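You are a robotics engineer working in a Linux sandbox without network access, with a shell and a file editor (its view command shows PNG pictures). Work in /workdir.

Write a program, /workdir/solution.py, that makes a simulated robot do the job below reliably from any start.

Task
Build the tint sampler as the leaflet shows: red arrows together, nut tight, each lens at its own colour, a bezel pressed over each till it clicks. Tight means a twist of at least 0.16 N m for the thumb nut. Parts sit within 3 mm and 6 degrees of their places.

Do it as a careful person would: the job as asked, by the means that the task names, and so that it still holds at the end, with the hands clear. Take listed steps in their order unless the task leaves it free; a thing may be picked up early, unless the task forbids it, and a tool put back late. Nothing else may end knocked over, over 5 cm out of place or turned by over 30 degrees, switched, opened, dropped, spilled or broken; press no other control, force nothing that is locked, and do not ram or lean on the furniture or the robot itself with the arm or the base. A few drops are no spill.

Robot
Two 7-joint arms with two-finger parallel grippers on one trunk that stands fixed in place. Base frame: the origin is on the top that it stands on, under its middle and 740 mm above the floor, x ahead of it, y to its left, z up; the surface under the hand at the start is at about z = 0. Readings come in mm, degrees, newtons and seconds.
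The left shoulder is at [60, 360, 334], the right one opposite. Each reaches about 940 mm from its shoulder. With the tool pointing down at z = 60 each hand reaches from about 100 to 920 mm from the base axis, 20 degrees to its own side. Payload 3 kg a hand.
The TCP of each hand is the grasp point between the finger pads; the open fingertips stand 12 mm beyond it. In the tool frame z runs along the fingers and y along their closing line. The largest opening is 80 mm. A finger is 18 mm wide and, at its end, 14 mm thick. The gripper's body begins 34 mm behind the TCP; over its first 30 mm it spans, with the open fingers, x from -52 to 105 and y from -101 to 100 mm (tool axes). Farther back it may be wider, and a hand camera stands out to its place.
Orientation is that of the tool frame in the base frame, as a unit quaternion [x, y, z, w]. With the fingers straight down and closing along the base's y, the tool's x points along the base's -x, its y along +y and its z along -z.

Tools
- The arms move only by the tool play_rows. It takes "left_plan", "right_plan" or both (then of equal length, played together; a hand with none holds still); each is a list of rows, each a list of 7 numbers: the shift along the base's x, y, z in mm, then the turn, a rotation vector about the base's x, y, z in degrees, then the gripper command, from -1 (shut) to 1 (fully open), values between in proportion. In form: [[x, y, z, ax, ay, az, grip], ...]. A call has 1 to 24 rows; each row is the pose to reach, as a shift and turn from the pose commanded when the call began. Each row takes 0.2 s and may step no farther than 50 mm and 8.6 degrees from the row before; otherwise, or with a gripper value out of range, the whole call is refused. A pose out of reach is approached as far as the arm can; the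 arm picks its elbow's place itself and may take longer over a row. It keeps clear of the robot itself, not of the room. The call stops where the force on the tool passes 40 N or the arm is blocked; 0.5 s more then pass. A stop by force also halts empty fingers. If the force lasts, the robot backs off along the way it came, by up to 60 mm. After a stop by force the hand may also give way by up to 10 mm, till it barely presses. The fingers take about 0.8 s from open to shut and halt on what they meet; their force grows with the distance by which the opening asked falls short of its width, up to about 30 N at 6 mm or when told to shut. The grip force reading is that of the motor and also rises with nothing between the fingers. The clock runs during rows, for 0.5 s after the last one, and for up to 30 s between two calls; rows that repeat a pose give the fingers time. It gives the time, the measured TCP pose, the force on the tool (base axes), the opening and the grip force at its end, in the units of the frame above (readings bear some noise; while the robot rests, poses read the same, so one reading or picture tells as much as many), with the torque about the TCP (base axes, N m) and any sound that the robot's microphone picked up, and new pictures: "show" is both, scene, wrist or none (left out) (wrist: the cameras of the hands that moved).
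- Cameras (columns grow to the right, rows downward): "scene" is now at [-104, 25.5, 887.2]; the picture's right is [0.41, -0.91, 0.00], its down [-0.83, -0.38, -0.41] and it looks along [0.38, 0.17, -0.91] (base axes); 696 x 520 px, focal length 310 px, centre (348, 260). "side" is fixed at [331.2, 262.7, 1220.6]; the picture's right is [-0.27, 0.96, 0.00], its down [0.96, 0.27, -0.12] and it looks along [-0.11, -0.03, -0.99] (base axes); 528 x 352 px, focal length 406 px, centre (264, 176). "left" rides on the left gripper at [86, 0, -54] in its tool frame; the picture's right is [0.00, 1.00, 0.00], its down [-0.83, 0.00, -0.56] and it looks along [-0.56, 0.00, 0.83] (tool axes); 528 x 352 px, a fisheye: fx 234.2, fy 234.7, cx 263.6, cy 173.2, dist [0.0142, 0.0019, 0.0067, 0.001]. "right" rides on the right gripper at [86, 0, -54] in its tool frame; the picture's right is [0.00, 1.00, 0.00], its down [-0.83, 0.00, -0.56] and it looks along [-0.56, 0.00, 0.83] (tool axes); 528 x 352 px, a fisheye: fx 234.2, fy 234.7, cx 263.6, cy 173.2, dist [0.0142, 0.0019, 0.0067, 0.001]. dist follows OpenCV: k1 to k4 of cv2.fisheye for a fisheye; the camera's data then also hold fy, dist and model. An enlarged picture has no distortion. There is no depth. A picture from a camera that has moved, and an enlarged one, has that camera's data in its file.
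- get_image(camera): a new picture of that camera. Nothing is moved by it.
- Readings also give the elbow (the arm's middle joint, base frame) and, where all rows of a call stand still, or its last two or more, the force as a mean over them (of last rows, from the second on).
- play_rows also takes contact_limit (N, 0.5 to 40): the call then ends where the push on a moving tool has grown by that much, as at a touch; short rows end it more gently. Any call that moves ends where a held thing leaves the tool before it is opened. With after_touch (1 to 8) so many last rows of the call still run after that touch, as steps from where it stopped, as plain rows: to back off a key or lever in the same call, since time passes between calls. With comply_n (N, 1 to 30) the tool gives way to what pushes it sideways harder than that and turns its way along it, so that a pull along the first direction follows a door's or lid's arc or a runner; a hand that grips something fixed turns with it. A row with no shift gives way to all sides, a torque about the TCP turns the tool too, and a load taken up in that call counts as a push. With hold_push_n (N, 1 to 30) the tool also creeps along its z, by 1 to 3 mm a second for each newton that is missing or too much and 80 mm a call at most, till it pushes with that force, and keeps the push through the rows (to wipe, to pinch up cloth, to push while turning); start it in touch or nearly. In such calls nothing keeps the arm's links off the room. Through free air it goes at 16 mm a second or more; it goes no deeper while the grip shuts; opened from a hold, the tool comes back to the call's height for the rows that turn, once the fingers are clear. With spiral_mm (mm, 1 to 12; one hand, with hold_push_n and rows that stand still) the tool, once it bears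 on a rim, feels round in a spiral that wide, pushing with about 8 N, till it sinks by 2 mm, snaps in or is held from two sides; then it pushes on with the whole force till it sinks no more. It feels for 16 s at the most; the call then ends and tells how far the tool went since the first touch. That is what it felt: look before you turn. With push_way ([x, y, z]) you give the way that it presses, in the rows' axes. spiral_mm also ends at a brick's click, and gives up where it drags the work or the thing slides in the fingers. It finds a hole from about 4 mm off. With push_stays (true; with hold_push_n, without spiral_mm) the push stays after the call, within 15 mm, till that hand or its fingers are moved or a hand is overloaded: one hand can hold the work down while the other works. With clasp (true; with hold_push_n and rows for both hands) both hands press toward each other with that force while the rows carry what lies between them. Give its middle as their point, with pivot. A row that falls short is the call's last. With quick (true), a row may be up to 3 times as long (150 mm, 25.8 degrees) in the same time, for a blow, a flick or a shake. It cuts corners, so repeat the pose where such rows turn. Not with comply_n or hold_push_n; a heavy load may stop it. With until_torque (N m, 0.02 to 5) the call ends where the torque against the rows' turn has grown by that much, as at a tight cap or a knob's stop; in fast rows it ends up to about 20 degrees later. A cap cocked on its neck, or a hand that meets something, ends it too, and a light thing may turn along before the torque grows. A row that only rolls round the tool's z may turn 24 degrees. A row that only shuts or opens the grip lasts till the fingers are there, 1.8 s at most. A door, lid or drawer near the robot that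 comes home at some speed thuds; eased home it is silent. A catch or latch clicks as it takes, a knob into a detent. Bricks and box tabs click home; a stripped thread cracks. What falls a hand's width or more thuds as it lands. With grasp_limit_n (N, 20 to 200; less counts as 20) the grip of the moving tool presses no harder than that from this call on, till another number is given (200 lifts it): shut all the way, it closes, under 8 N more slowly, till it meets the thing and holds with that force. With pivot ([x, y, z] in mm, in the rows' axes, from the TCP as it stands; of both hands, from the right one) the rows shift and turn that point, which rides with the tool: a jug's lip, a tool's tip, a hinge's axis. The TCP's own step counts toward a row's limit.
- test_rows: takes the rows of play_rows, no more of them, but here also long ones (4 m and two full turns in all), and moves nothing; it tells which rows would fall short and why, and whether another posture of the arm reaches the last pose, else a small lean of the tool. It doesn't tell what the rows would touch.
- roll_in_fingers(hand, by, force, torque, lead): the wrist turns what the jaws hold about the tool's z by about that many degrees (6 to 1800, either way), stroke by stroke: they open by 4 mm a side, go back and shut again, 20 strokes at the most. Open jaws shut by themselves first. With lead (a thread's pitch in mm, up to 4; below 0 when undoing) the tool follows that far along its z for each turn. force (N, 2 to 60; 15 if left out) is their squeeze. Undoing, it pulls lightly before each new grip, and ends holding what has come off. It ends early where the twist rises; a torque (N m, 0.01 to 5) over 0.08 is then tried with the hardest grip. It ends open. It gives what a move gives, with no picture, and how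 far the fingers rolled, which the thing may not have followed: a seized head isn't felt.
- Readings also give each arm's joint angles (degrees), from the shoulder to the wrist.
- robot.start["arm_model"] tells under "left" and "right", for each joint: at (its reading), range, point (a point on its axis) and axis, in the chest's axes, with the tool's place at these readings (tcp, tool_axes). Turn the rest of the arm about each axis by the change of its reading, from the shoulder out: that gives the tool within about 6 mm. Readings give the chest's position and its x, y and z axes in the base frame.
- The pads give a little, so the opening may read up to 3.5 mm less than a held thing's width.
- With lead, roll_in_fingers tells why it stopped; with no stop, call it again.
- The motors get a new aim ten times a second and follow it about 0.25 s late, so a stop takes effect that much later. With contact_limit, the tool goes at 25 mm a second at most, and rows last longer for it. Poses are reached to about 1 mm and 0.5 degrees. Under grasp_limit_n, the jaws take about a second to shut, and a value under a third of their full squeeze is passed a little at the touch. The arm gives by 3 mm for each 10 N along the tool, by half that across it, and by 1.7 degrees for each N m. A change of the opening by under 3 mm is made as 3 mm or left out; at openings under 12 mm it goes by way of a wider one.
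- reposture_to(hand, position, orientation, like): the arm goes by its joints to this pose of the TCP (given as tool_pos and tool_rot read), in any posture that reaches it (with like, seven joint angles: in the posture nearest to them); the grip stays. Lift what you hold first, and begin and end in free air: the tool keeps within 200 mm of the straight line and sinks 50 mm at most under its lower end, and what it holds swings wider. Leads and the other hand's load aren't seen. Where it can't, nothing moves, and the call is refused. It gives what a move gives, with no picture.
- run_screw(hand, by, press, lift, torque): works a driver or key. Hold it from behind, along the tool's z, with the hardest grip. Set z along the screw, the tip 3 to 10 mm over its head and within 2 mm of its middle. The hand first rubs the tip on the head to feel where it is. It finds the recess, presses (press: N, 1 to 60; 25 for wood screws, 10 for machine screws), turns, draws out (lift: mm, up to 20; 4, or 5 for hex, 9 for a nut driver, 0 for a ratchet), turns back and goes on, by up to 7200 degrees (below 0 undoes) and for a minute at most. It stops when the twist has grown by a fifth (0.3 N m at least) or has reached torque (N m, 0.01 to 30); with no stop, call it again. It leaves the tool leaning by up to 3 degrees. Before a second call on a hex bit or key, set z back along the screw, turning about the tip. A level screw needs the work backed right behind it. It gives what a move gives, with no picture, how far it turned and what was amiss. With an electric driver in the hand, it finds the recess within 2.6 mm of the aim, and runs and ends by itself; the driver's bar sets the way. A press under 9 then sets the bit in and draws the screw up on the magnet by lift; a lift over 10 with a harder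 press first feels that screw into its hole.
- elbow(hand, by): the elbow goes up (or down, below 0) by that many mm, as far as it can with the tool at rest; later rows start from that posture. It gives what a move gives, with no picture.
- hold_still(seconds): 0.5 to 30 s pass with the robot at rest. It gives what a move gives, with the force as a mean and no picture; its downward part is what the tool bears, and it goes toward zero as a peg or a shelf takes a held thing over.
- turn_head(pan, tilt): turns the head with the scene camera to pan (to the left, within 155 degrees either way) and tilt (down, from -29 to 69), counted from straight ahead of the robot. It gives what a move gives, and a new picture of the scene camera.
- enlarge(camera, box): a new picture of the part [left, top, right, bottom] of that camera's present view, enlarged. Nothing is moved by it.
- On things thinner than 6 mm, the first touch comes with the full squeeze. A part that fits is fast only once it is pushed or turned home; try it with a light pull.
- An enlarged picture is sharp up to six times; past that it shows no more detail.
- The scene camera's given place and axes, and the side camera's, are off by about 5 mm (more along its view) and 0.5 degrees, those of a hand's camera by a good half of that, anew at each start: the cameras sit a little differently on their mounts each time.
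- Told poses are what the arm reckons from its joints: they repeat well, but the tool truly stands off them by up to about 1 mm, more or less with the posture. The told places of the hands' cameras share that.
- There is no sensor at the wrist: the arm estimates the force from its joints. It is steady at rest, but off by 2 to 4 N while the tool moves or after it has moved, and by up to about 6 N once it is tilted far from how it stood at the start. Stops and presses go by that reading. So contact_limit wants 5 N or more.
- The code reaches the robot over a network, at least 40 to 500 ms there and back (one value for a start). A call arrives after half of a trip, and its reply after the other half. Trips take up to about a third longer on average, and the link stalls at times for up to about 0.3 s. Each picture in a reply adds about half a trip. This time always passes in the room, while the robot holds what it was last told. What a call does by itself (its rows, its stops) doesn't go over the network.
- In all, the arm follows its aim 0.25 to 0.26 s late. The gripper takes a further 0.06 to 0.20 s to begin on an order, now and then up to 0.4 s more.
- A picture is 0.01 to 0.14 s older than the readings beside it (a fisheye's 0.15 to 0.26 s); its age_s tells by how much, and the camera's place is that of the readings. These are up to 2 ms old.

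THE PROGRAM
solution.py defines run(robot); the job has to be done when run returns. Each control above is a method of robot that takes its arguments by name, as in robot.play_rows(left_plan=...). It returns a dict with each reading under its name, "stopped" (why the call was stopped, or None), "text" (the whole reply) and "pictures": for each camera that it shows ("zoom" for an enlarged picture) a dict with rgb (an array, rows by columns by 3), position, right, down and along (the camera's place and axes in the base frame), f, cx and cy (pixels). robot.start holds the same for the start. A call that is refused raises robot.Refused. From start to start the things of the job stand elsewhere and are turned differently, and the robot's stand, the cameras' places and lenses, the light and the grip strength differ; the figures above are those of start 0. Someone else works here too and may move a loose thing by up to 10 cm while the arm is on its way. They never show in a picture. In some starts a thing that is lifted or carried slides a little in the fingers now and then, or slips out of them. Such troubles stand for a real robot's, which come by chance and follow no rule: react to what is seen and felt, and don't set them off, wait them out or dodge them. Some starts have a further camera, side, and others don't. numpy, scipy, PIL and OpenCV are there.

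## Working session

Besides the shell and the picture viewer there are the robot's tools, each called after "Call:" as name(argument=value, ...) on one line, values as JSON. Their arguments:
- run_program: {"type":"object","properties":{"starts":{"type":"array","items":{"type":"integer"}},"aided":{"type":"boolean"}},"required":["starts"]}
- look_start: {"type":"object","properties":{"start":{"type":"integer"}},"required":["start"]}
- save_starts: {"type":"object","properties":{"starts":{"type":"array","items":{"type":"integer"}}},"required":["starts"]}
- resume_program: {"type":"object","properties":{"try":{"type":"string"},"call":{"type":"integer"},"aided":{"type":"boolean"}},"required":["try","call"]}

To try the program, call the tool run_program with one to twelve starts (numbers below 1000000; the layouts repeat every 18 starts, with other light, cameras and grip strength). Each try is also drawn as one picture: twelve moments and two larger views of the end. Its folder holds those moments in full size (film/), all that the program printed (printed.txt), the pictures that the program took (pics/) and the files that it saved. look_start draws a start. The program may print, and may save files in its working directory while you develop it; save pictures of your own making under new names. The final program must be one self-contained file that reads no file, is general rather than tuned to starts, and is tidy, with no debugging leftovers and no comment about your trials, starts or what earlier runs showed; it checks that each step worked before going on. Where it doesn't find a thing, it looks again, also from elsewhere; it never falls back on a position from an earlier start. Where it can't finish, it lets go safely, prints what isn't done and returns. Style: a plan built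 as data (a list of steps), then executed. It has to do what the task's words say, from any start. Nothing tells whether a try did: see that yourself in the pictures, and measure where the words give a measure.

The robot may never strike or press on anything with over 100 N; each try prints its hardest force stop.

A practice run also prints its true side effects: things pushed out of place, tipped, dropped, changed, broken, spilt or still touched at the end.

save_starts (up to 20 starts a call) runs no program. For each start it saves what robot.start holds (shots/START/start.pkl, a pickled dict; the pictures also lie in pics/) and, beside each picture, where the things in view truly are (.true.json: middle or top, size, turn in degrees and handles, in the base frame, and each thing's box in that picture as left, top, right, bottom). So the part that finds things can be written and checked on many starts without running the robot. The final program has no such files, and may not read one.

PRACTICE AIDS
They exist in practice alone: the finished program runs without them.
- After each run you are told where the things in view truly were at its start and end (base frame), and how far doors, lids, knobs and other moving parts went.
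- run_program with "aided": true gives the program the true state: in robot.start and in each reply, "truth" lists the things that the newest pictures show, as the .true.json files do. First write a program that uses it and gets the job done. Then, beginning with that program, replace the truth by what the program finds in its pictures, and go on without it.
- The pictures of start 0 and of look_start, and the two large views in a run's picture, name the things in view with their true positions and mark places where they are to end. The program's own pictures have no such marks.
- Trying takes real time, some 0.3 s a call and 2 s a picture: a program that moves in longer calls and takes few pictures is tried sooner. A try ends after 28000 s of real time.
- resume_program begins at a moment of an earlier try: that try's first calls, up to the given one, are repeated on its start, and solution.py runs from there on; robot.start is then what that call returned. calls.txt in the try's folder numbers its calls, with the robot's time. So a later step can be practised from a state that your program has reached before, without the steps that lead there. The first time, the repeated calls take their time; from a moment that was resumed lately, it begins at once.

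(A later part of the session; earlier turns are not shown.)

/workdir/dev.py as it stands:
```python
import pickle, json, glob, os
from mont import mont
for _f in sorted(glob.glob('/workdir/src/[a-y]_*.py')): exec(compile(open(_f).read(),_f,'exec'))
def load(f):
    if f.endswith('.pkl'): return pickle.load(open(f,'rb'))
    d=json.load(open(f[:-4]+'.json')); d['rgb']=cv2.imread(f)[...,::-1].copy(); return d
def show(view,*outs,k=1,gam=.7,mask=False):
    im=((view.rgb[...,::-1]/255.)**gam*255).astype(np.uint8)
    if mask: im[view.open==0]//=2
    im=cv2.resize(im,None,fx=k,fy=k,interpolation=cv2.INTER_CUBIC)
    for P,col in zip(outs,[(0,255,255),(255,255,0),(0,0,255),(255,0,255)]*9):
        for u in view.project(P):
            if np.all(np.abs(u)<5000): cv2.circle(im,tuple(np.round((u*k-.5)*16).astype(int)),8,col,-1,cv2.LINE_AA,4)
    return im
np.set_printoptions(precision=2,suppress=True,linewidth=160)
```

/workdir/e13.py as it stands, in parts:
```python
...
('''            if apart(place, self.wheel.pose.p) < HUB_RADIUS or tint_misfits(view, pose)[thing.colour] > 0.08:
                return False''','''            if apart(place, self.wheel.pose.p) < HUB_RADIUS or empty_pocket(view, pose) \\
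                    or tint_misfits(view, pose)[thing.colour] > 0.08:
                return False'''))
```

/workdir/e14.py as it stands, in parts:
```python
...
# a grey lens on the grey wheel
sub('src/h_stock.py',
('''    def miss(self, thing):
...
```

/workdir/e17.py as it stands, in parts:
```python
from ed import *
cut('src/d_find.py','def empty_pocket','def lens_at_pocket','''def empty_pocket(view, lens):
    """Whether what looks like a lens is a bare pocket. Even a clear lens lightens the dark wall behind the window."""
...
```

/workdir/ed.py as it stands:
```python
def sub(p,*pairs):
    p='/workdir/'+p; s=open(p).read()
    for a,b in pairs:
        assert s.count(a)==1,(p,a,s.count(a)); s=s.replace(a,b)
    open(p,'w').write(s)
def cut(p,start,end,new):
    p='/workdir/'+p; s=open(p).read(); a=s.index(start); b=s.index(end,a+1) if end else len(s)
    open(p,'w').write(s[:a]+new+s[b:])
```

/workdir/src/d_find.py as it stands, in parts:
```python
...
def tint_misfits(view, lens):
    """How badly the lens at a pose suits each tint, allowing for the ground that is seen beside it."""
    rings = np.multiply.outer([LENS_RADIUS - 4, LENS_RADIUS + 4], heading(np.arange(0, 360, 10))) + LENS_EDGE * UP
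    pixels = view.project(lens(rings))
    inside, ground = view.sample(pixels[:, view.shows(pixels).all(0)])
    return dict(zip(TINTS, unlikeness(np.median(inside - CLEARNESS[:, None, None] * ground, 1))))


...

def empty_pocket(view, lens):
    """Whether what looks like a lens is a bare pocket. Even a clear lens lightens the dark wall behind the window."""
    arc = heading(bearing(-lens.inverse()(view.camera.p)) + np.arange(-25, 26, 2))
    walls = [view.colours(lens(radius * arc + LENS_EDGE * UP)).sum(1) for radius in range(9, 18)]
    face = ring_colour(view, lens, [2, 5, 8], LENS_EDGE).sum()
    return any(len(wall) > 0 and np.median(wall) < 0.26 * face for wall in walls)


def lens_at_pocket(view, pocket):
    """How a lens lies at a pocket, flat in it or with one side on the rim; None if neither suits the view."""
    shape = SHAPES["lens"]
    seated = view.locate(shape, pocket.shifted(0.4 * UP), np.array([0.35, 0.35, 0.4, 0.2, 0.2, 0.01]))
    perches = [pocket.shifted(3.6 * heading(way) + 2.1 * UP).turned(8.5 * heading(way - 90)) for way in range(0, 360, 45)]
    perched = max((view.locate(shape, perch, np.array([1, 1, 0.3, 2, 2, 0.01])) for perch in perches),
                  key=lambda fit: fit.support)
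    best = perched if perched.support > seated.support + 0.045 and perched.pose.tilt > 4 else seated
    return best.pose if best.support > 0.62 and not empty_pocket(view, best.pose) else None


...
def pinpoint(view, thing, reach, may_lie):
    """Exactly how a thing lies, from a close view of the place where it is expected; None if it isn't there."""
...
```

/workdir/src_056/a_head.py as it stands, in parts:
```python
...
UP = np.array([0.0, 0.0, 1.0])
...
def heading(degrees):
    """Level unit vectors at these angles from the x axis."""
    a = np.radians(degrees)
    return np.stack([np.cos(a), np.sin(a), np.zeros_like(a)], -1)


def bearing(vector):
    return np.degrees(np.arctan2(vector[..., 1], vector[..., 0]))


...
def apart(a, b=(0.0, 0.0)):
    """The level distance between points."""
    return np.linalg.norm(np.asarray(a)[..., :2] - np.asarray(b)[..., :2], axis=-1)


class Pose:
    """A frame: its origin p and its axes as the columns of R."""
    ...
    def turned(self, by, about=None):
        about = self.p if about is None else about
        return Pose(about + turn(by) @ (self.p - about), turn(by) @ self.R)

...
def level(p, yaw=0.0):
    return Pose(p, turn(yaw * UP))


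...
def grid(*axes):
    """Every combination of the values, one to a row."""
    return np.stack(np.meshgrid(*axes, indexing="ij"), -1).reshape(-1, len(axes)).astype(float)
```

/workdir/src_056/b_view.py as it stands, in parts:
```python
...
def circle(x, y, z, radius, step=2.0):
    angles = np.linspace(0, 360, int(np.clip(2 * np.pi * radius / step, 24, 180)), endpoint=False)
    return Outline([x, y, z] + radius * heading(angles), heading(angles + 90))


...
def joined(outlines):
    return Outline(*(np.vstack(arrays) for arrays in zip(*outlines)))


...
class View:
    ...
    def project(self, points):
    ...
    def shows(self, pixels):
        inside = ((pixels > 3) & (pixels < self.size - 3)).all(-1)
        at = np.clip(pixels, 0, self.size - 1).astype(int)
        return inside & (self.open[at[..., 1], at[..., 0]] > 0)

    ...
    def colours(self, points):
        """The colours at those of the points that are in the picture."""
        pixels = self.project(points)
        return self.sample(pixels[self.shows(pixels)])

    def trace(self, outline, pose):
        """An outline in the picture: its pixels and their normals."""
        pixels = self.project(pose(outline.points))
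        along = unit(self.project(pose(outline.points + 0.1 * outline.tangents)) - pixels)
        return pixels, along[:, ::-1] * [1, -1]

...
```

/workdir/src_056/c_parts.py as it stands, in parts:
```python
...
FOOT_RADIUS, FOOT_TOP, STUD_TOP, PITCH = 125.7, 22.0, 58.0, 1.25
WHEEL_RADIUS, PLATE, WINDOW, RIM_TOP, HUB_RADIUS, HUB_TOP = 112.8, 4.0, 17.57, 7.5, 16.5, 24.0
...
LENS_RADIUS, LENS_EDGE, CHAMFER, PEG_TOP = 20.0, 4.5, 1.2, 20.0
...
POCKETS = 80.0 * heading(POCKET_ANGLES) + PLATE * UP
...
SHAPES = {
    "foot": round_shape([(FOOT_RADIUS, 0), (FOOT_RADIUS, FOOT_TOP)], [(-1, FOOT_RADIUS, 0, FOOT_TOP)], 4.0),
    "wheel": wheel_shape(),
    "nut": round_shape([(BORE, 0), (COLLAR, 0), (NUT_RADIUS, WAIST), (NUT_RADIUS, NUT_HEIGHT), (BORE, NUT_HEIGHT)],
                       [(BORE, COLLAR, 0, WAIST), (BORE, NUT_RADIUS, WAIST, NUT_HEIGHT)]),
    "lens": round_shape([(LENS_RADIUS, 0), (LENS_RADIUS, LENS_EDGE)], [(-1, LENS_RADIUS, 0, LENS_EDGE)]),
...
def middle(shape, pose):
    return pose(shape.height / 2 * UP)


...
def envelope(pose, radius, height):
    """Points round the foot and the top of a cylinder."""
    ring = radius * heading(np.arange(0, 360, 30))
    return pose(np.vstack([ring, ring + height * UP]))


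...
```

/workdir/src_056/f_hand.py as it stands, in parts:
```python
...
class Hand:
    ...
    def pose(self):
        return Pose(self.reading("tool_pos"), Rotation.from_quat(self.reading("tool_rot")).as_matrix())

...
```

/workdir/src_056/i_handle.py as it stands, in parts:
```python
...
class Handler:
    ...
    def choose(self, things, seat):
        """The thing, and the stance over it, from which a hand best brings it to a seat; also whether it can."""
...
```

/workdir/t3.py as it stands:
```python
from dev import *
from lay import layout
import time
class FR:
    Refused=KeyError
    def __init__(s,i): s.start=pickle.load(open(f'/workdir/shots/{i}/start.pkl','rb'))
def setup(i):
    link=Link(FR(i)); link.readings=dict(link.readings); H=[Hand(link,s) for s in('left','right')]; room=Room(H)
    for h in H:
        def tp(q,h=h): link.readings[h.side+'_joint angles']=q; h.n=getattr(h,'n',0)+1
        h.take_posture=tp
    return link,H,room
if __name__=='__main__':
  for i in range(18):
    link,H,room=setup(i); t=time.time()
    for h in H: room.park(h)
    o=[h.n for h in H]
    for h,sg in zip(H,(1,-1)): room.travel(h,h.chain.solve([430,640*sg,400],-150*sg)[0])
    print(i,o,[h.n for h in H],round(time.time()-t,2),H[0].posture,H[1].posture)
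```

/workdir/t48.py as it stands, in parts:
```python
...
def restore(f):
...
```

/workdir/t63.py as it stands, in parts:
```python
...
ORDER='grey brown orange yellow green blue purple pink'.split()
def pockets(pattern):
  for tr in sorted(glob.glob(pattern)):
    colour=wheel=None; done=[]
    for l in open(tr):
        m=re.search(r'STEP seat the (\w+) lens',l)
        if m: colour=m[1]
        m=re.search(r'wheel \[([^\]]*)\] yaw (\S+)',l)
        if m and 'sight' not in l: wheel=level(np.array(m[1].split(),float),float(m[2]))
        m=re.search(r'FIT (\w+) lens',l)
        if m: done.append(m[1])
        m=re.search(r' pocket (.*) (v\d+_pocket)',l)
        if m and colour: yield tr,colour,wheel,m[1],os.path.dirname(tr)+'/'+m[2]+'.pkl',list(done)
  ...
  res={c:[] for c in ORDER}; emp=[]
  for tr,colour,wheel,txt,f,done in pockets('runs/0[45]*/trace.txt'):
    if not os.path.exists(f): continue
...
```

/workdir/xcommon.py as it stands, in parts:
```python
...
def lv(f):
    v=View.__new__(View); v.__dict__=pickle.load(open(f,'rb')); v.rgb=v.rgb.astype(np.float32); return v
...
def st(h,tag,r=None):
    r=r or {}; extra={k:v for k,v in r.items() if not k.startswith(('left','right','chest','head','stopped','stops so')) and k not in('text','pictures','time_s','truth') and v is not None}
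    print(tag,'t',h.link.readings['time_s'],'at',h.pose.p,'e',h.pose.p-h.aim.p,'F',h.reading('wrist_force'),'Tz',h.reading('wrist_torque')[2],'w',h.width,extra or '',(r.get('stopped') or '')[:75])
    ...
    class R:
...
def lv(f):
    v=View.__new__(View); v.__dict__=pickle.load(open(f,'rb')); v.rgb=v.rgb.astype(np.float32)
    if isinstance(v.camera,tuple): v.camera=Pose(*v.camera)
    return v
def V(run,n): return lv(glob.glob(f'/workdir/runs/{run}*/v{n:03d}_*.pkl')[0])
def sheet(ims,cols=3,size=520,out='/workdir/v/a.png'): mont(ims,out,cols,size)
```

View /workdir/v/a.png

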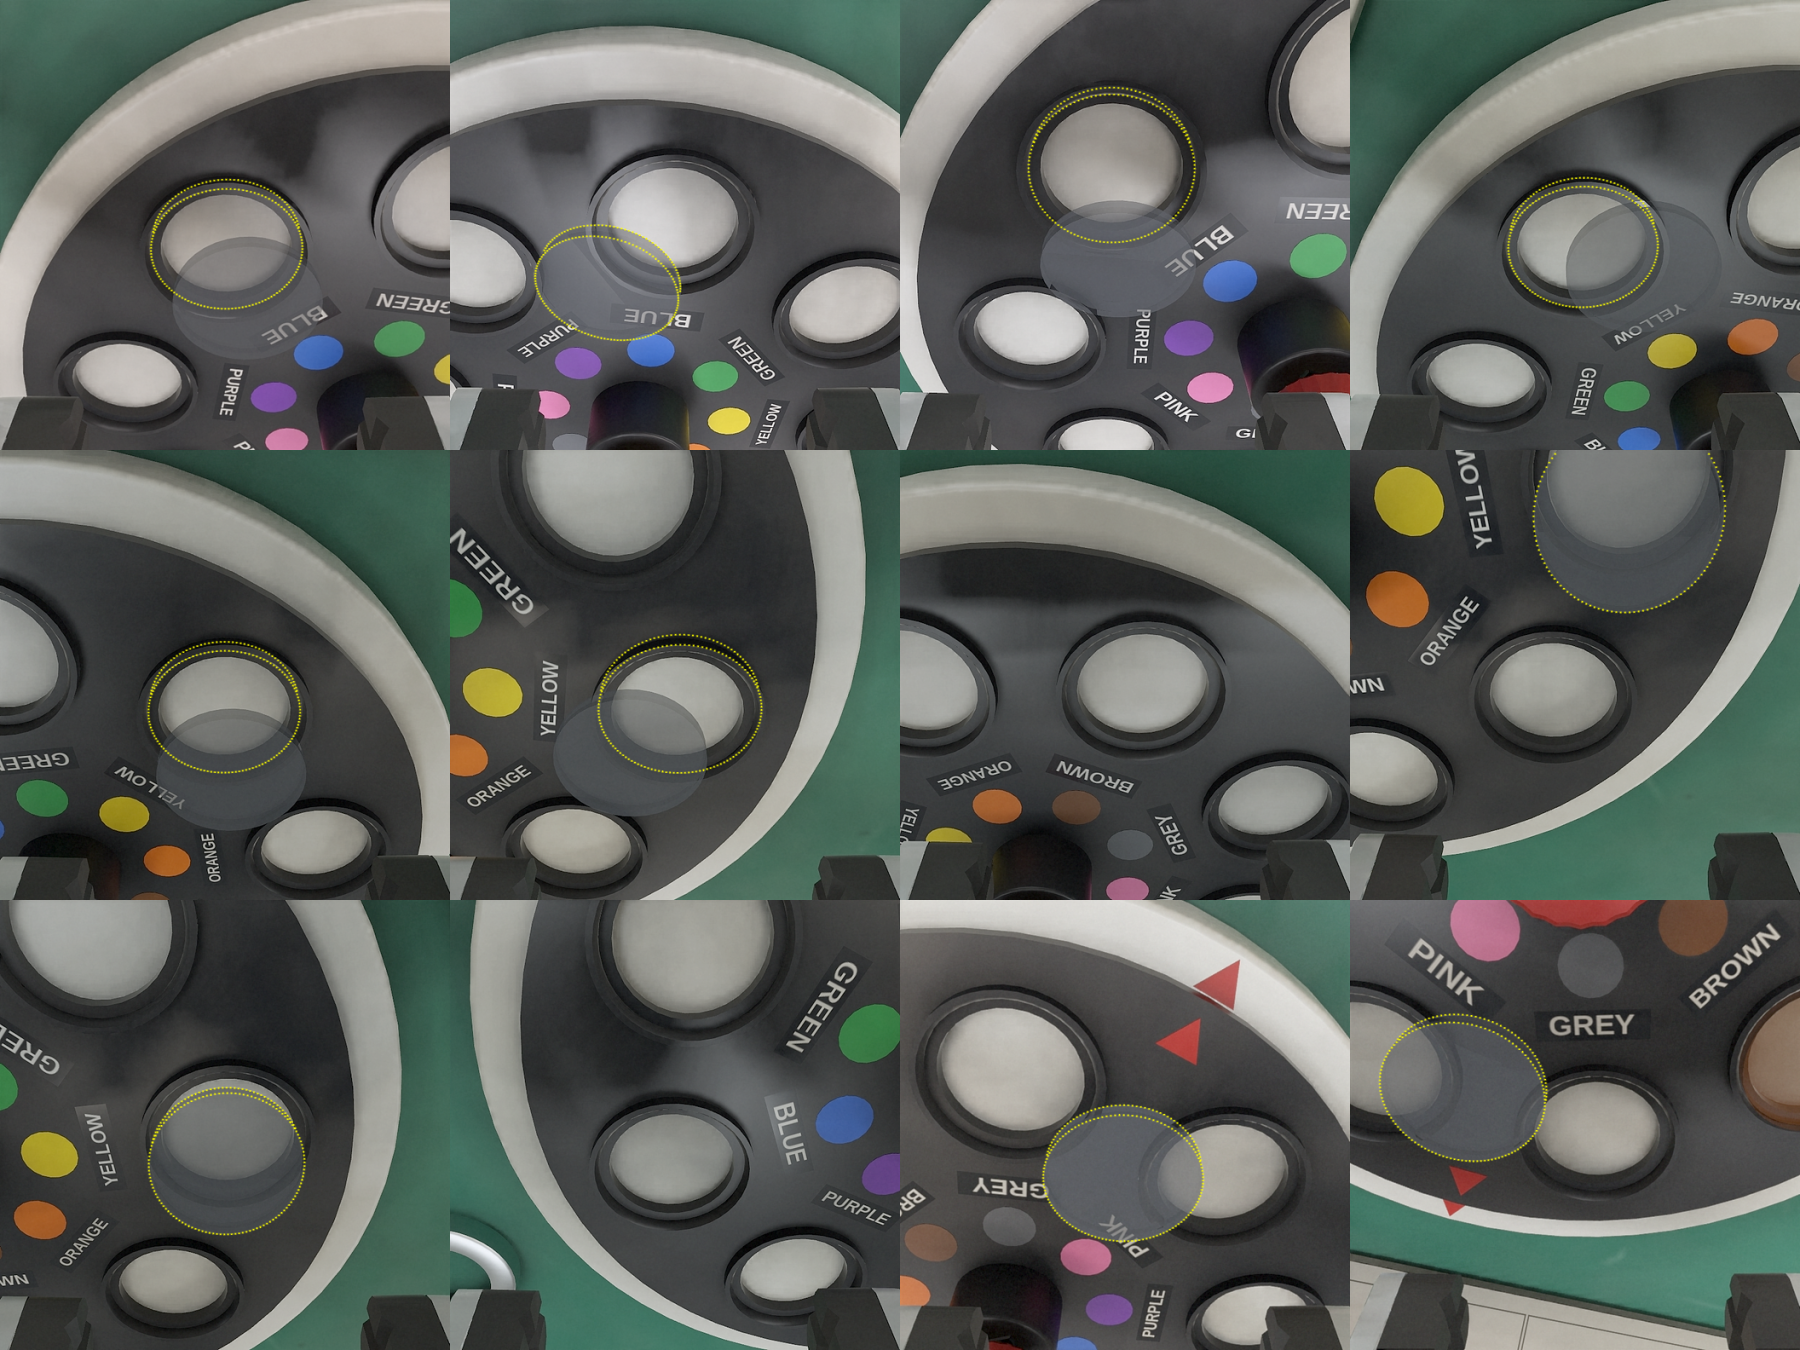

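```bash
cd /workdir && cat > t76.py <<'E'
from t48 import *
from xcommon import lv,V,sheet
# darkest arc and brightest patch for the fits
fits=[('056_start7',19,[360.32,96.56,24.11],0),('056_start7',30,[361.75,96.,24.77],0),('056_start30',23,[244.88,90.79,22.77],0),('056_start30',24,[244.34,91.27,22.99],0),('056_start30',25,[249.55,88.46,30.61],0),
('056_start7',29,[383.36,108.13,29.55],1),('056_start30',29,[236.65,95.41,30.02],1),('056_start30',31,[239.1,94.43,29.61],1),('051_start1105',51,[457.58,165.71,30.97],1),('051_start1105',55,[461.08,164.62,30.85],1)]
for run,n,p,true in fits:
    v=V(run,n); P=level(p)
    pts=grid(np.arange(-18,18.1,1.),np.arange(-18,18.1,1.),[LENS_EDGE]); pts=pts[apart(pts)<17.5]
    c=v.colours(P(pts)).sum(1)
    print(run,n,true,np.percentile(c,[1,3,5,10,25,50,75,90,97]).round(), (np.percentile(c,3)/np.percentile(c,85)).round(2))
E
python t76.py
cat > t77.py <<'E'
from t63 import *
pts=grid(np.arange(-18,18.1,1.),np.arange(-18,18.1,1.),[LENS_EDGE]); pts=pts[apart(pts)<17.5]
def dark(v,P):
    c=v.colours(P(pts)).sum(1)
    return [np.percentile(c,q)/np.percentile(c,85) for q in (2,4,7)]
res={c:[] for c in ORDER}; emp=[]
for tr,colour,wheel,txt,f,done in pockets('runs/0[45]*/trace.txt'):
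    if not os.path.exists(f): continue
    m=re.match(r'\[([^\]]*)\]',txt)
    if not m: continue
    v=lv(f); k=ORDER.index(colour)
    o=np.array(m[1].split(),float); P=wheel@Pose(POCKETS[k]+o)
    if o[2]>1.2: P=P.turned(8.5*heading(bearing(wheel.R@o)-90))
    if not('1105' in f and colour=='grey'): res[colour].append(dark(v,P))
    for j,c in enumerate(ORDER):
        if c==colour or c in done or '1105' in f: continue
        P=wheel@Pose(POCKETS[j]+[0,0,.4])
        if v.shows(v.project(envelope(P,20,0))).all(): emp.append(dark(v,P))
for c,A in [*res.items(),('empty',emp)]:
    print(c,len(A),np.percentile(A,[0,5,50,95,100],axis=0).T.round(2).tolist())
E
python t77.py
```

```text
056_start7 19 0 [121. 160. 162. 166. 253. 294. 345. 377. 403.] 0.43
056_start7 30 0 [ 83. 103. 127. 182. 262. 326. 372. 429. 465.] 0.25
056_start30 23 0 [ 65.  84. 132. 143. 246. 286. 367. 422. 444.] 0.21
056_start30 24 0 [ 96. 118. 121. 124. 204. 246. 343. 370. 383.] 0.33
056_start30 25 0 [ 72.  81.  86.  97. 163. 266. 391. 423. 441.] 0.2
056_start7 29 1 [173. 179. 183. 191. 210. 230. 247. 273. 367.] 0.69
056_start30 29 1 [120. 124. 127. 130. 135. 188. 244. 266. 274.] 0.48
056_start30 31 1 [105. 108. 111. 115. 125. 135. 222. 238. 245.] 0.47
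051_start1105 51 1 [158. 163. 167. 174. 184. 188. 193. 279. 304.] 0.74
051_start1105 55 1 [131. 138. 142. 147. 157. 163. 169. 249. 263.] 0.6
grey 70 [[0.31, 0.39, 0.44, 0.48, 0.49], [0.36, 0.41, 0.46, 0.49, 0.5], [0.42, 0.42, 0.47, 0.5, 0.51]]
brown 45 [[0.27, 0.29, 0.33, 0.39, 0.46], [0.28, 0.31, 0.34, 0.4, 0.48], [0.29, 0.32, 0.37, 0.42, 0.5]]
orange 46 [[0.71, 0.77, 0.82, 0.87, 0.94], [0.72, 0.78, 0.84, 0.89, 0.95], [0.75, 0.79, 0.85, 0.92, 0.96]]
yellow 41 [[0.68, 0.74, 0.78, 0.84, 0.86], [0.69, 0.75, 0.8, 0.85, 0.87], [0.71, 0.77, 0.81, 0.86, 0.92]]
green 31 [[0.6, 0.69, 0.78, 0.84, 0.88], [0.71, 0.72, 0.8, 0.85, 0.89], [0.73, 0.74, 0.81, 0.86, 0.89]]
blue 37 [[0.7, 0.73, 0.83, 0.9, 0.94], [0.71, 0.73, 0.85, 0.91, 0.95], [0.73, 0.74, 0.86, 0.92, 0.95]]
purple 33 [[0.69, 0.77, 0.86, 0.9, 0.93], [0.69, 0.79, 0.87, 0.91, 0.94], [0.7, 0.8, 0.89, 0.92, 0.95]]
pink 36 [[0.69, 0.72, 0.84, 0.89, 0.93], [0.7, 0.73, 0.84, 0.9, 0.95], [0.71, 0.74, 0.86, 0.93, 0.96]]
empty 20 [[0.04, 0.04, 0.07, 0.08, 0.1], [0.05, 0.05, 0.08, 0.09, 0.11], [0.07, 0.07, 0.09, 0.12, 0.12]]
```

```bash
cd /workdir && cat > e18.py <<'E'
from ed import *
cut('src/d_find.py','def empty_pocket','def lens_at_pocket','''def empty_pocket(view, lens):
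    """Whether what looks like a lens is a bare pocket. Even a clear lens lightens the dark wall behind the window."""
    face = joined(circle(0, 0, LENS_EDGE, radius, 1.0) for radius in range(1, 18))
    shades = view.colours(lens(face.points)).sum(1)
    return len(shades) > 0 and np.percentile(shades, 3) < 0.22 * np.percentile(shades, 85)


''')
sub('src/h_stock.py',('''            if apart(place, self.wheel.pose.p) < HUB_RADIUS or empty_pocket(view, pose) \\
                    or tint_misfits(view, pose)[thing.colour] > 0.08:
''','''            sunk = place[2] < self.wheel.pose.p[2] + PLATE + 0.5
            if sunk or apart(place, self.wheel.pose.p) < HUB_RADIUS or empty_pocket(view, pose) \\
                    or tint_misfits(view, pose)[thing.colour] > 0.08:
'''))
E
python e18.py; python t74.py
cat > t77.py <<'E'
from t63 import *
pts=joined(circle(0, 0, LENS_EDGE, radius, 1.0) for radius in range(1, 18)).points
def dark(v,P):
    c=v.colours(P(pts)).sum(1)
    return np.percentile(c,3)/np.percentile(c,85)
res={c:[] for c in ORDER}; emp=[]; zs=[]
for tr,colour,wheel,txt,f,done in pockets('runs/0[45]*/trace.txt'):
    if not os.path.exists(f): continue
    m=re.match(r'\[([^\]]*)\]',txt)
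    if not m: continue
    v=lv(f); k=ORDER.index(colour)
    o=np.array(m[1].split(),float); P=wheel@Pose(POCKETS[k]+o); zs.append(o[2])
    if o[2]>1.2: P=P.turned(8.5*heading(bearing(wheel.R@o)-90))
    if not('1105' in f and colour=='grey'): res[colour].append(dark(v,P))
    else: print(f,dark(v,P))
    for j,c in enumerate(ORDER):
        if c==colour or c in done or '1105' in f: continue
        P=wheel@Pose(POCKETS[j]+[0,0,.4])
        if v.shows(v.project(envelope(P,15,0))).mean()>.8: emp.append(dark(v,P))
for c,A in [*res.items(),('empty',emp)]:
    print(c,len(A),np.percentile(A,[0,5,50,90,95,99,100],axis=0).T.round(2).tolist())
print(np.percentile(zs,[0,5,50,95,100]))
E
python t77.py
```

```text
056_start7 19 (array([368.73, 107.87,  31.03]), 0) 0.5 off pocket 14.1 [0.75, 0.6, 0.95]
056_start7 29 (array([383.04, 107.56,  30.32]), 10) 0.9 off pocket 24.3 [0.38, 0.84]
056_start7 30 (array([383.1 , 106.96,  30.76]), 10) 0.3 off pocket 24.1 [0.4, 0.94]
056_start30 23 (array([238.89, 105.15,  30.85]), 0) 0.6 off pocket 16.7 [0.89, 0.89, 0.91, 0.92]
056_start30 24 (array([238.67, 104.95,  31.31]), 0) 0.3 off pocket 16.6 [0.98, 0.98]
056_start30 25 (array([238.2 , 104.67,  31.37]), 0) 0.3 off pocket 16.6 [0.96, 0.96]
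056_start30 27 None 1.0 off pocket None [0.65, 0.73, 0.7]
056_start30 29 (array([236.65,  95.41,  30.02]), 12) 0.5 off pocket 10.6 [0.76, 0.6, 0.89, 0.98]
056_start30 31 (array([239.1 ,  94.43,  29.61]), 13) 1.5 off pocket 4.2 [0.71, 0.77, 0.72, 0.75, 0.95, 0.95, 0.96]
056_start30 35 None 0.9 off pocket None [0.67, 0.66, 0.66]
051_start1105 51 (array([457.58, 165.71,  30.97]), 0) 0.3 off pocket 28.0 [0.96, 0.97]
051_start1105 55 (array([461.08, 164.62,  30.85]), 0) 0.3 off pocket 26.1 [0.97, 0.97]
runs/051_start1105/v052_pocket.pkl 0.10058537
runs/051_start1105/v055_pocket.pkl 0.102611065
grey 70 [0.35, 0.4, 0.45, 0.47, 0.49, 0.5, 0.5]
brown 45 [0.27, 0.3, 0.34, 0.38, 0.39, 0.45, 0.48]
orange 46 [0.72, 0.78, 0.83, 0.88, 0.89, 0.93, 0.95]
yellow 41 [0.68, 0.75, 0.79, 0.83, 0.85, 0.86, 0.87]
green 31 [0.66, 0.7, 0.79, 0.83, 0.84, 0.88, 0.89]
blue 37 [0.7, 0.73, 0.84, 0.88, 0.91, 0.94, 0.95]
purple 33 [0.69, 0.76, 0.87, 0.9, 0.9, 0.93, 0.93]
pink 36 [0.69, 0.71, 0.84, 0.88, 0.9, 0.94, 0.95]
empty 61 [0.05, 0.05, 0.08, 0.1, 0.11, 0.14, 0.15]
[0.14 0.29 0.52 2.3  2.53]
```

View /workdir/v/a.png

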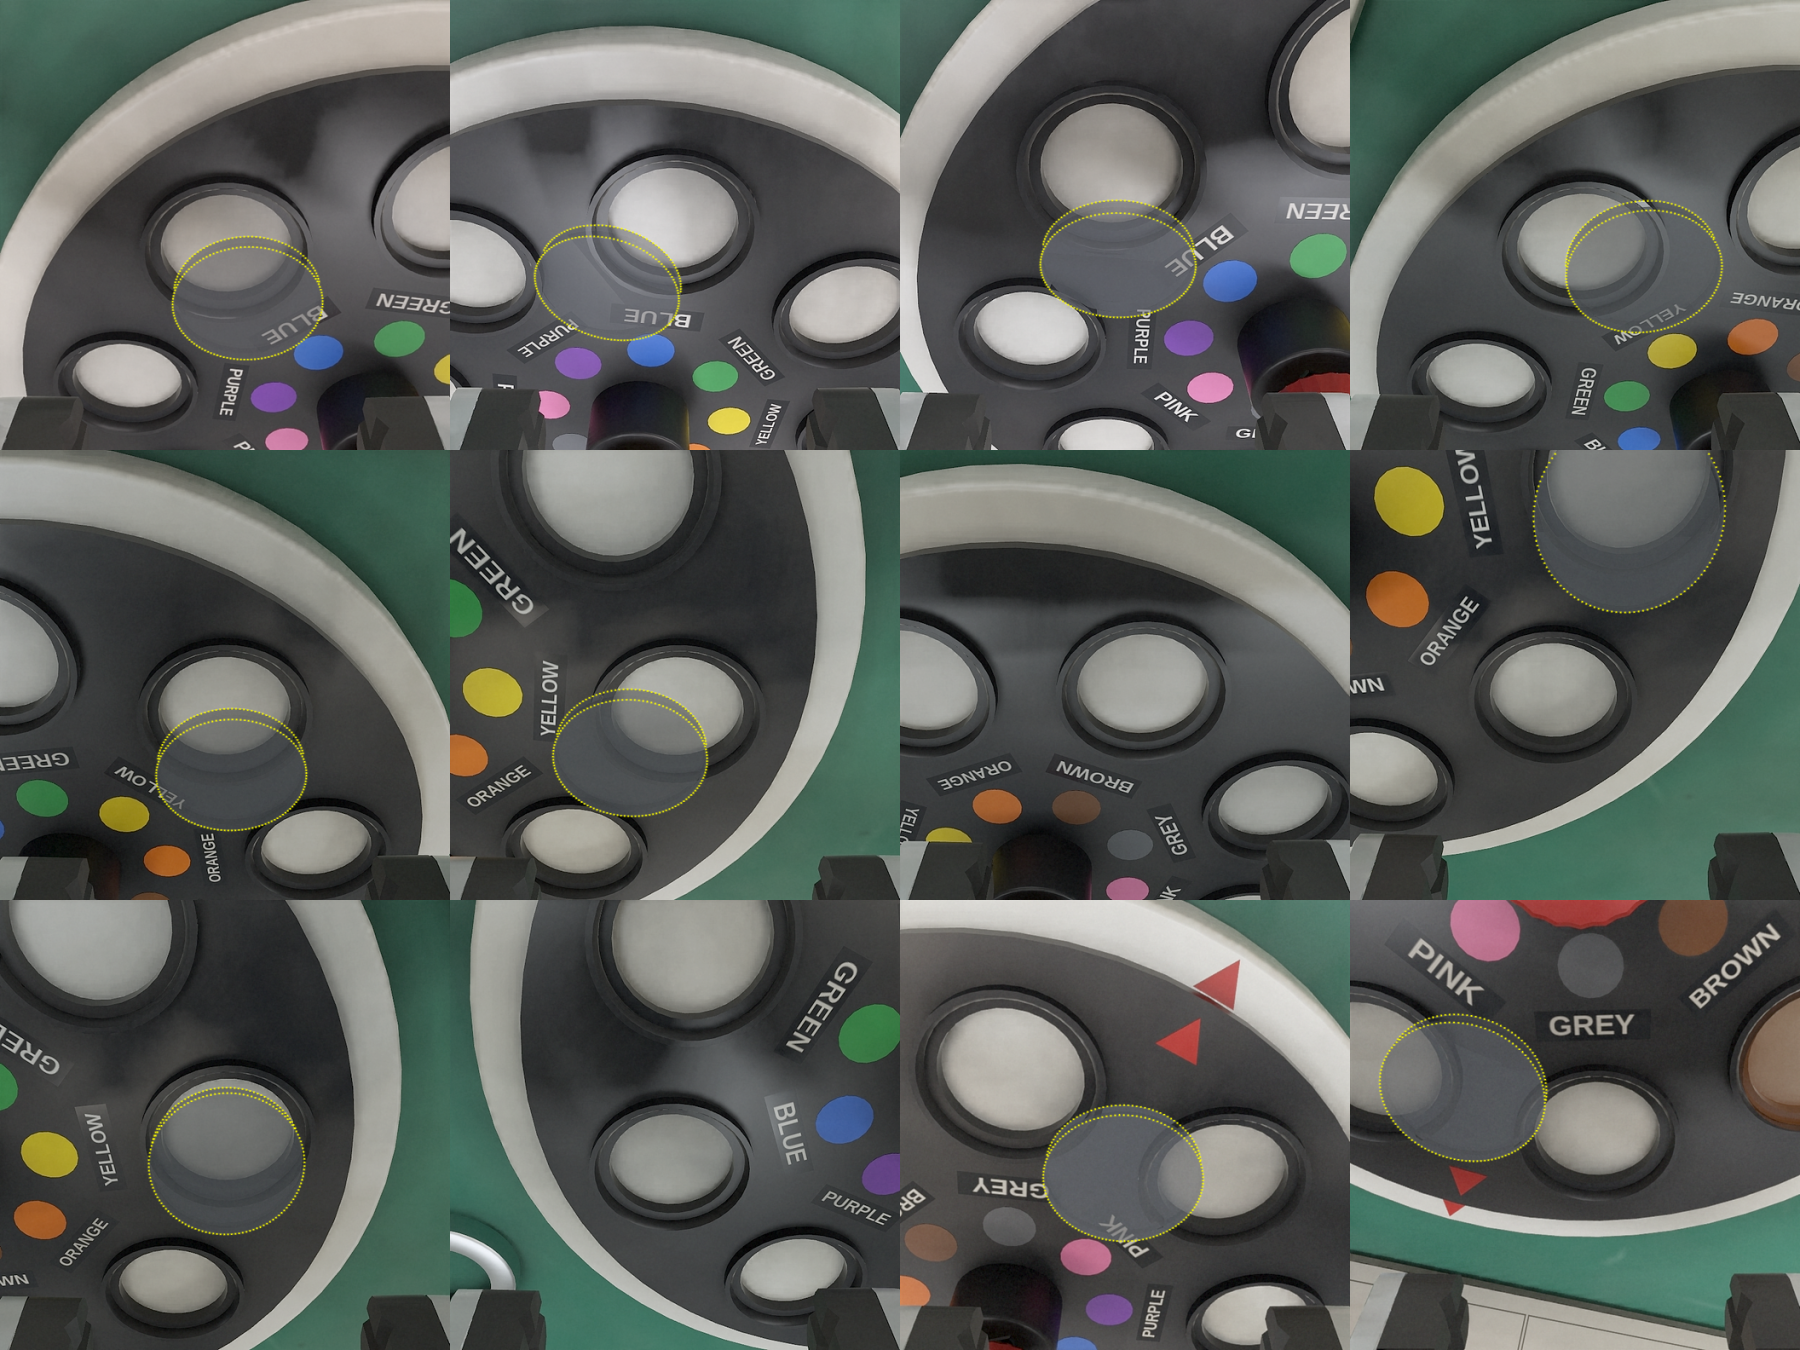

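```bash
cd /workdir && grep -n -E "sight (foot|purple)|SETBACK|DROP|STEP|inspect" runs/056_start2/trace.txt | cut -c1-220 | sed -n 5,40p; ls runs/056_start2/s*.pkl; cat > t78.py <<'E'
from xcommon import *
ims=[show(V('056_start2',n)) for n in (29,32,35,38)]
print(V('056_start2',29).rgb.shape)
sheet(ims,2,800)
E
python t78.py
```

```text
95: 366.3 == STEP strand grey call 170
100: 394.2   DROP grey wheel [386.89 251.31  33.  ]
101: 395.6 == STEP seat the grey lens call 184
103: 399.0   sight foot [337.5  180.88   0.61] yaw -179.9 tilt 0.0 was [339.   178.79   0.96] [1.0] v018_foot
105: 399.0   inspect [('foot', 2.0, 338.0, 180.0, 0.0), ('lens', 0.6, 393.0, 15.0, 20.0), ('lens', 0.68, 369.0, 255.0, 30.0), ('lens', 0.54, 360.0, 248.0, 30.0), ('bezel', 0.68, 398.0, 7.0, 1.0)]
140: 549.7 == STEP strand purple call 258
142: 554.0   sight purple lens [229.75 -85.39  20.79] yaw 0.0 tilt 0.0 was [235.88 -86.74  20.  ] [0.99, 0.98, 0.98] v028_lens
145: 572.8   DROP purple foot [462.72 217.09  24.  ]
146: 574.4 == STEP seat the purple lens call 269
148: 577.6   sight foot [338.14 179.17  -0.29] yaw -179.6 tilt 0.0 was [338.31 179.7    0.27] [1.0] v029_foot
150: 577.6   inspect [('foot', 2.0, 338.0, 179.0, 0.0), ('lens', 0.74, 389.0, 17.0, 20.0), ('bezel', 0.74, 399.0, 6.0, 0.0), ('bezel', 0.62, 391.0, 16.0, 0.0)]
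200: 750.6   sight purple lens None was [307.52 253.54  26.27] [0.36] v031_lens
201: 750.6    SETBACK the purple lens is not where it was call 336
203: 756.4   sight foot [338.12 179.42  -0.24] yaw -179.7 tilt 0.0 was [338.71 179.51   0.5 ] [1.0] v032_foot
205: 756.4   inspect [('foot', 2.0, 338.0, 180.0, 0.0), ('lens', 0.65, 392.0, 16.0, 20.0), ('bezel', 0.72, 396.0, 12.0, 0.0)]
253: 930.0   sight purple lens None was [307.52 253.54  26.27] [0.27] v034_lens
254: 930.0    SETBACK the purple lens is not where it was call 402
256: 935.7   sight foot [338.34 179.33  -0.38] yaw -179.7 tilt 0.0 was [339.08 179.6    0.52] [1.0] v035_foot
258: 935.7   inspect [('foot', 2.0, 338.0, 180.0, 0.0), ('lens', 0.65, 394.0, 12.0, 20.0), ('bezel', 0.74, 396.0, 12.0, 0.0)]
304:1110.5   sight purple lens None was [307.52 253.54  26.27] [] v037_lens
305:1110.5    SETBACK the purple lens is not where it was call 468
307:1116.0   sight foot [339.32 178.85   0.02] yaw -179.7 tilt 0.0 was [338.45 179.75   0.29] [0.97] v038_foot
309:1116.0   inspect [('foot', 2.0, 339.0, 179.0, 0.0), ('lens', 0.71, 402.0, 20.0, 20.0), ('bezel', 0.74, 399.0, 4.0, 0.0), ('bezel', 0.6, 400.0, 17.0, 0.0)]
353:1289.3   sight purple lens None was [307.52 253.54  26.27] [0.26] v040_lens
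354:1289.3    SETBACK the purple lens is not where it was call 534
356:1294.8   sight foot [338.   178.96  -0.21] yaw -179.7 tilt 0.0 was [338.99 179.47   0.34] [1.0] v041_foot
358:1294.8   inspect [('foot', 2.0, 338.0, 179.0, 0.0), ('lens', 0.52, 396.0, 12.0, 20.0)]
422:1468.0   sight purple lens None was [307.52 253.54  26.27] [] v043_lens
423:1468.0    SETBACK the purple lens is not where it was call 600
425:1473.2   sight foot [339.1  178.54  -0.15] yaw -179.7 tilt 0.0 was [338.76 179.7    0.65] [0.97] v044_foot
427:1473.2   inspect [('foot', 2.0, 339.0, 179.0, 0.0), ('lens', 0.74, 403.0, 18.0, 20.0), ('bezel', 0.75, 399.0, 4.0, 0.0)]
478:1648.0   sight purple lens None was [307.52 253.54  26.27] [] v046_lens
479:1648.0    SETBACK the purple lens is not where it was call 666
481:1653.5   sight foot [338.4  178.35  -0.33] yaw -180.0 tilt 0.0 was [338.82 179.62   0.32] [0.98] v047_foot
483:1653.5   inspect [('foot', 2.0, 338.0, 179.0, 0.0)]
532:1824.5   sight purple lens None was [307.52 253.54  26.27] [0.32] v049_lens
runs/056_start2/s1062.pkl
runs/056_start2/s1128.pkl
runs/056_start2/s1195.pkl
runs/056_start2/s1262.pkl
runs/056_start2/s1330.pkl
runs/056_start2/s1397.pkl
runs/056_start2/s1464.pkl
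runs/056_start2/s1531.pkl
runs/056_start2/s1598.pkl
runs/056_start2/s336.pkl
runs/056_start2/s402.pkl
runs/056_start2/s468.pkl
runs/056_start2/s534.pkl
runs/056_start2/s600.pkl
runs/056_start2/s666.pkl
runs/056_start2/s732.pkl
runs/056_start2/s798.pkl
runs/056_start2/s864.pkl
runs/056_start2/s930.pkl
runs/056_start2/s996.pkl
(528, 528, 3)
```

View /workdir/v/a.png

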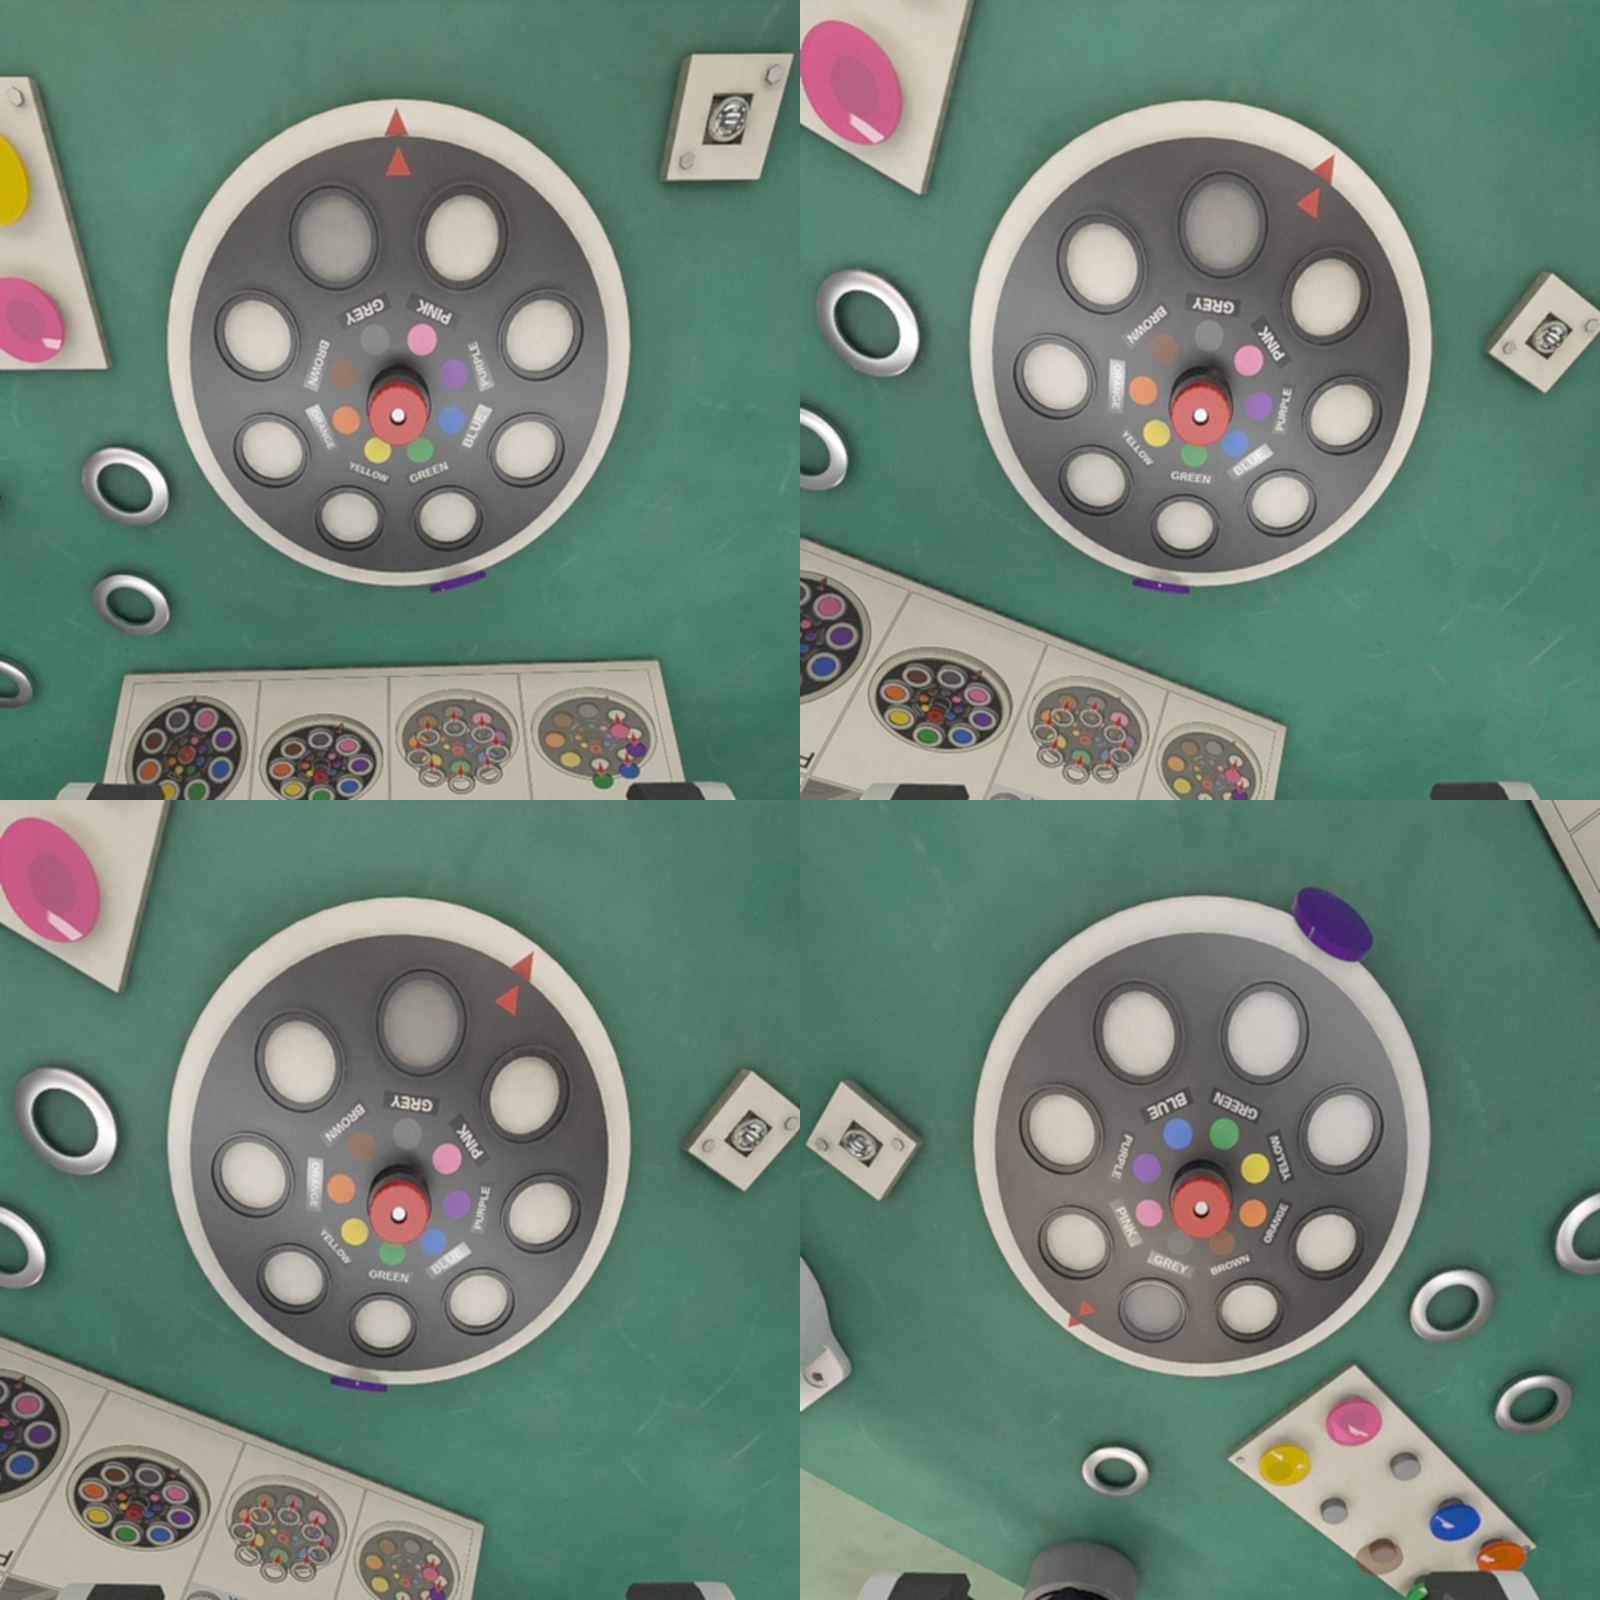

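```bash
cd /workdir && cat > t79.py <<'E'
from t48 import *
from xcommon import lv,V,sheet
job=restore('runs/056_start2/s534.pkl'); st=job.stock; H=job.handler; lens=st.lenses['purple']
v=V('056_start2',38); lens.pose=level([464,219,20])
P=pinpoint(v,lens,35,st.may_lie); print(P and (P.p,P.tilt,middle(SHAPES['lens'],P),bearing(P.R[:,2]),apart(middle(SHAPES['lens'],P),st.foot.pose.p)))
shape=SHAPES['lens']
for ang in (17,60,100,150,200,250,300):
  out=[]
  for tilt in (35,45,55,65,75):
    t=np.radians(tilt)
    # leaning: low edge on the table, underside on the foot's edge
    run=22/np.tan(t); base=FOOT_RADIUS+run; r=base-20*np.cos(t); z=20*np.sin(t)
    lens.pose=level(st.foot.pose.p*[1,1,0]+r*heading(np.array(ang))+z*UP).turned(tilt*heading(np.array(ang+90.)))
    thing,stance,direct=H.choose([lens],st.wheel.pose@Pose(POCKETS[6]))
    out.append((tilt,round(r),round(float(stance.merit),1),direct))
  print(ang,out)
E
python t79.py
```

```text
None
17 [(35, 141, 25.1, True), (45, 134, 19.1, True), (55, 130, -4.3, False), (65, 128, -6.2, False), (75, 126, -8.7, False)]
60 [(35, 141, 25.4, True), (45, 134, 18.9, True), (55, 130, -3.8, False), (65, 128, -5.7, False), (75, 126, -8.8, False)]
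100 [(35, 141, 25.6, True), (45, 134, 19.0, True), (55, 130, -3.8, False), (65, 128, -5.7, False), (75, 126, -8.8, False)]
150 [(35, 141, 25.9, True), (45, 134, 19.2, True), (55, 130, -4.4, False), (65, 128, -6.3, False), (75, 126, -8.8, False)]
200 [(35, 141, 25.6, True), (45, 134, 18.9, True), (55, 130, -3.8, False), (65, 128, -5.7, False), (75, 126, -8.8, False)]
250 [(35, 141, 25.5, True), (45, 134, 19.0, True), (55, 130, -3.8, False), (65, 128, -5.7, False), (75, 126, -8.8, False)]
300 [(35, 141, 23.4, True), (45, 134, 19.3, True), (55, 130, -3.8, False), (65, 128, -5.7, False), (75, 126, -8.8, False)]
```

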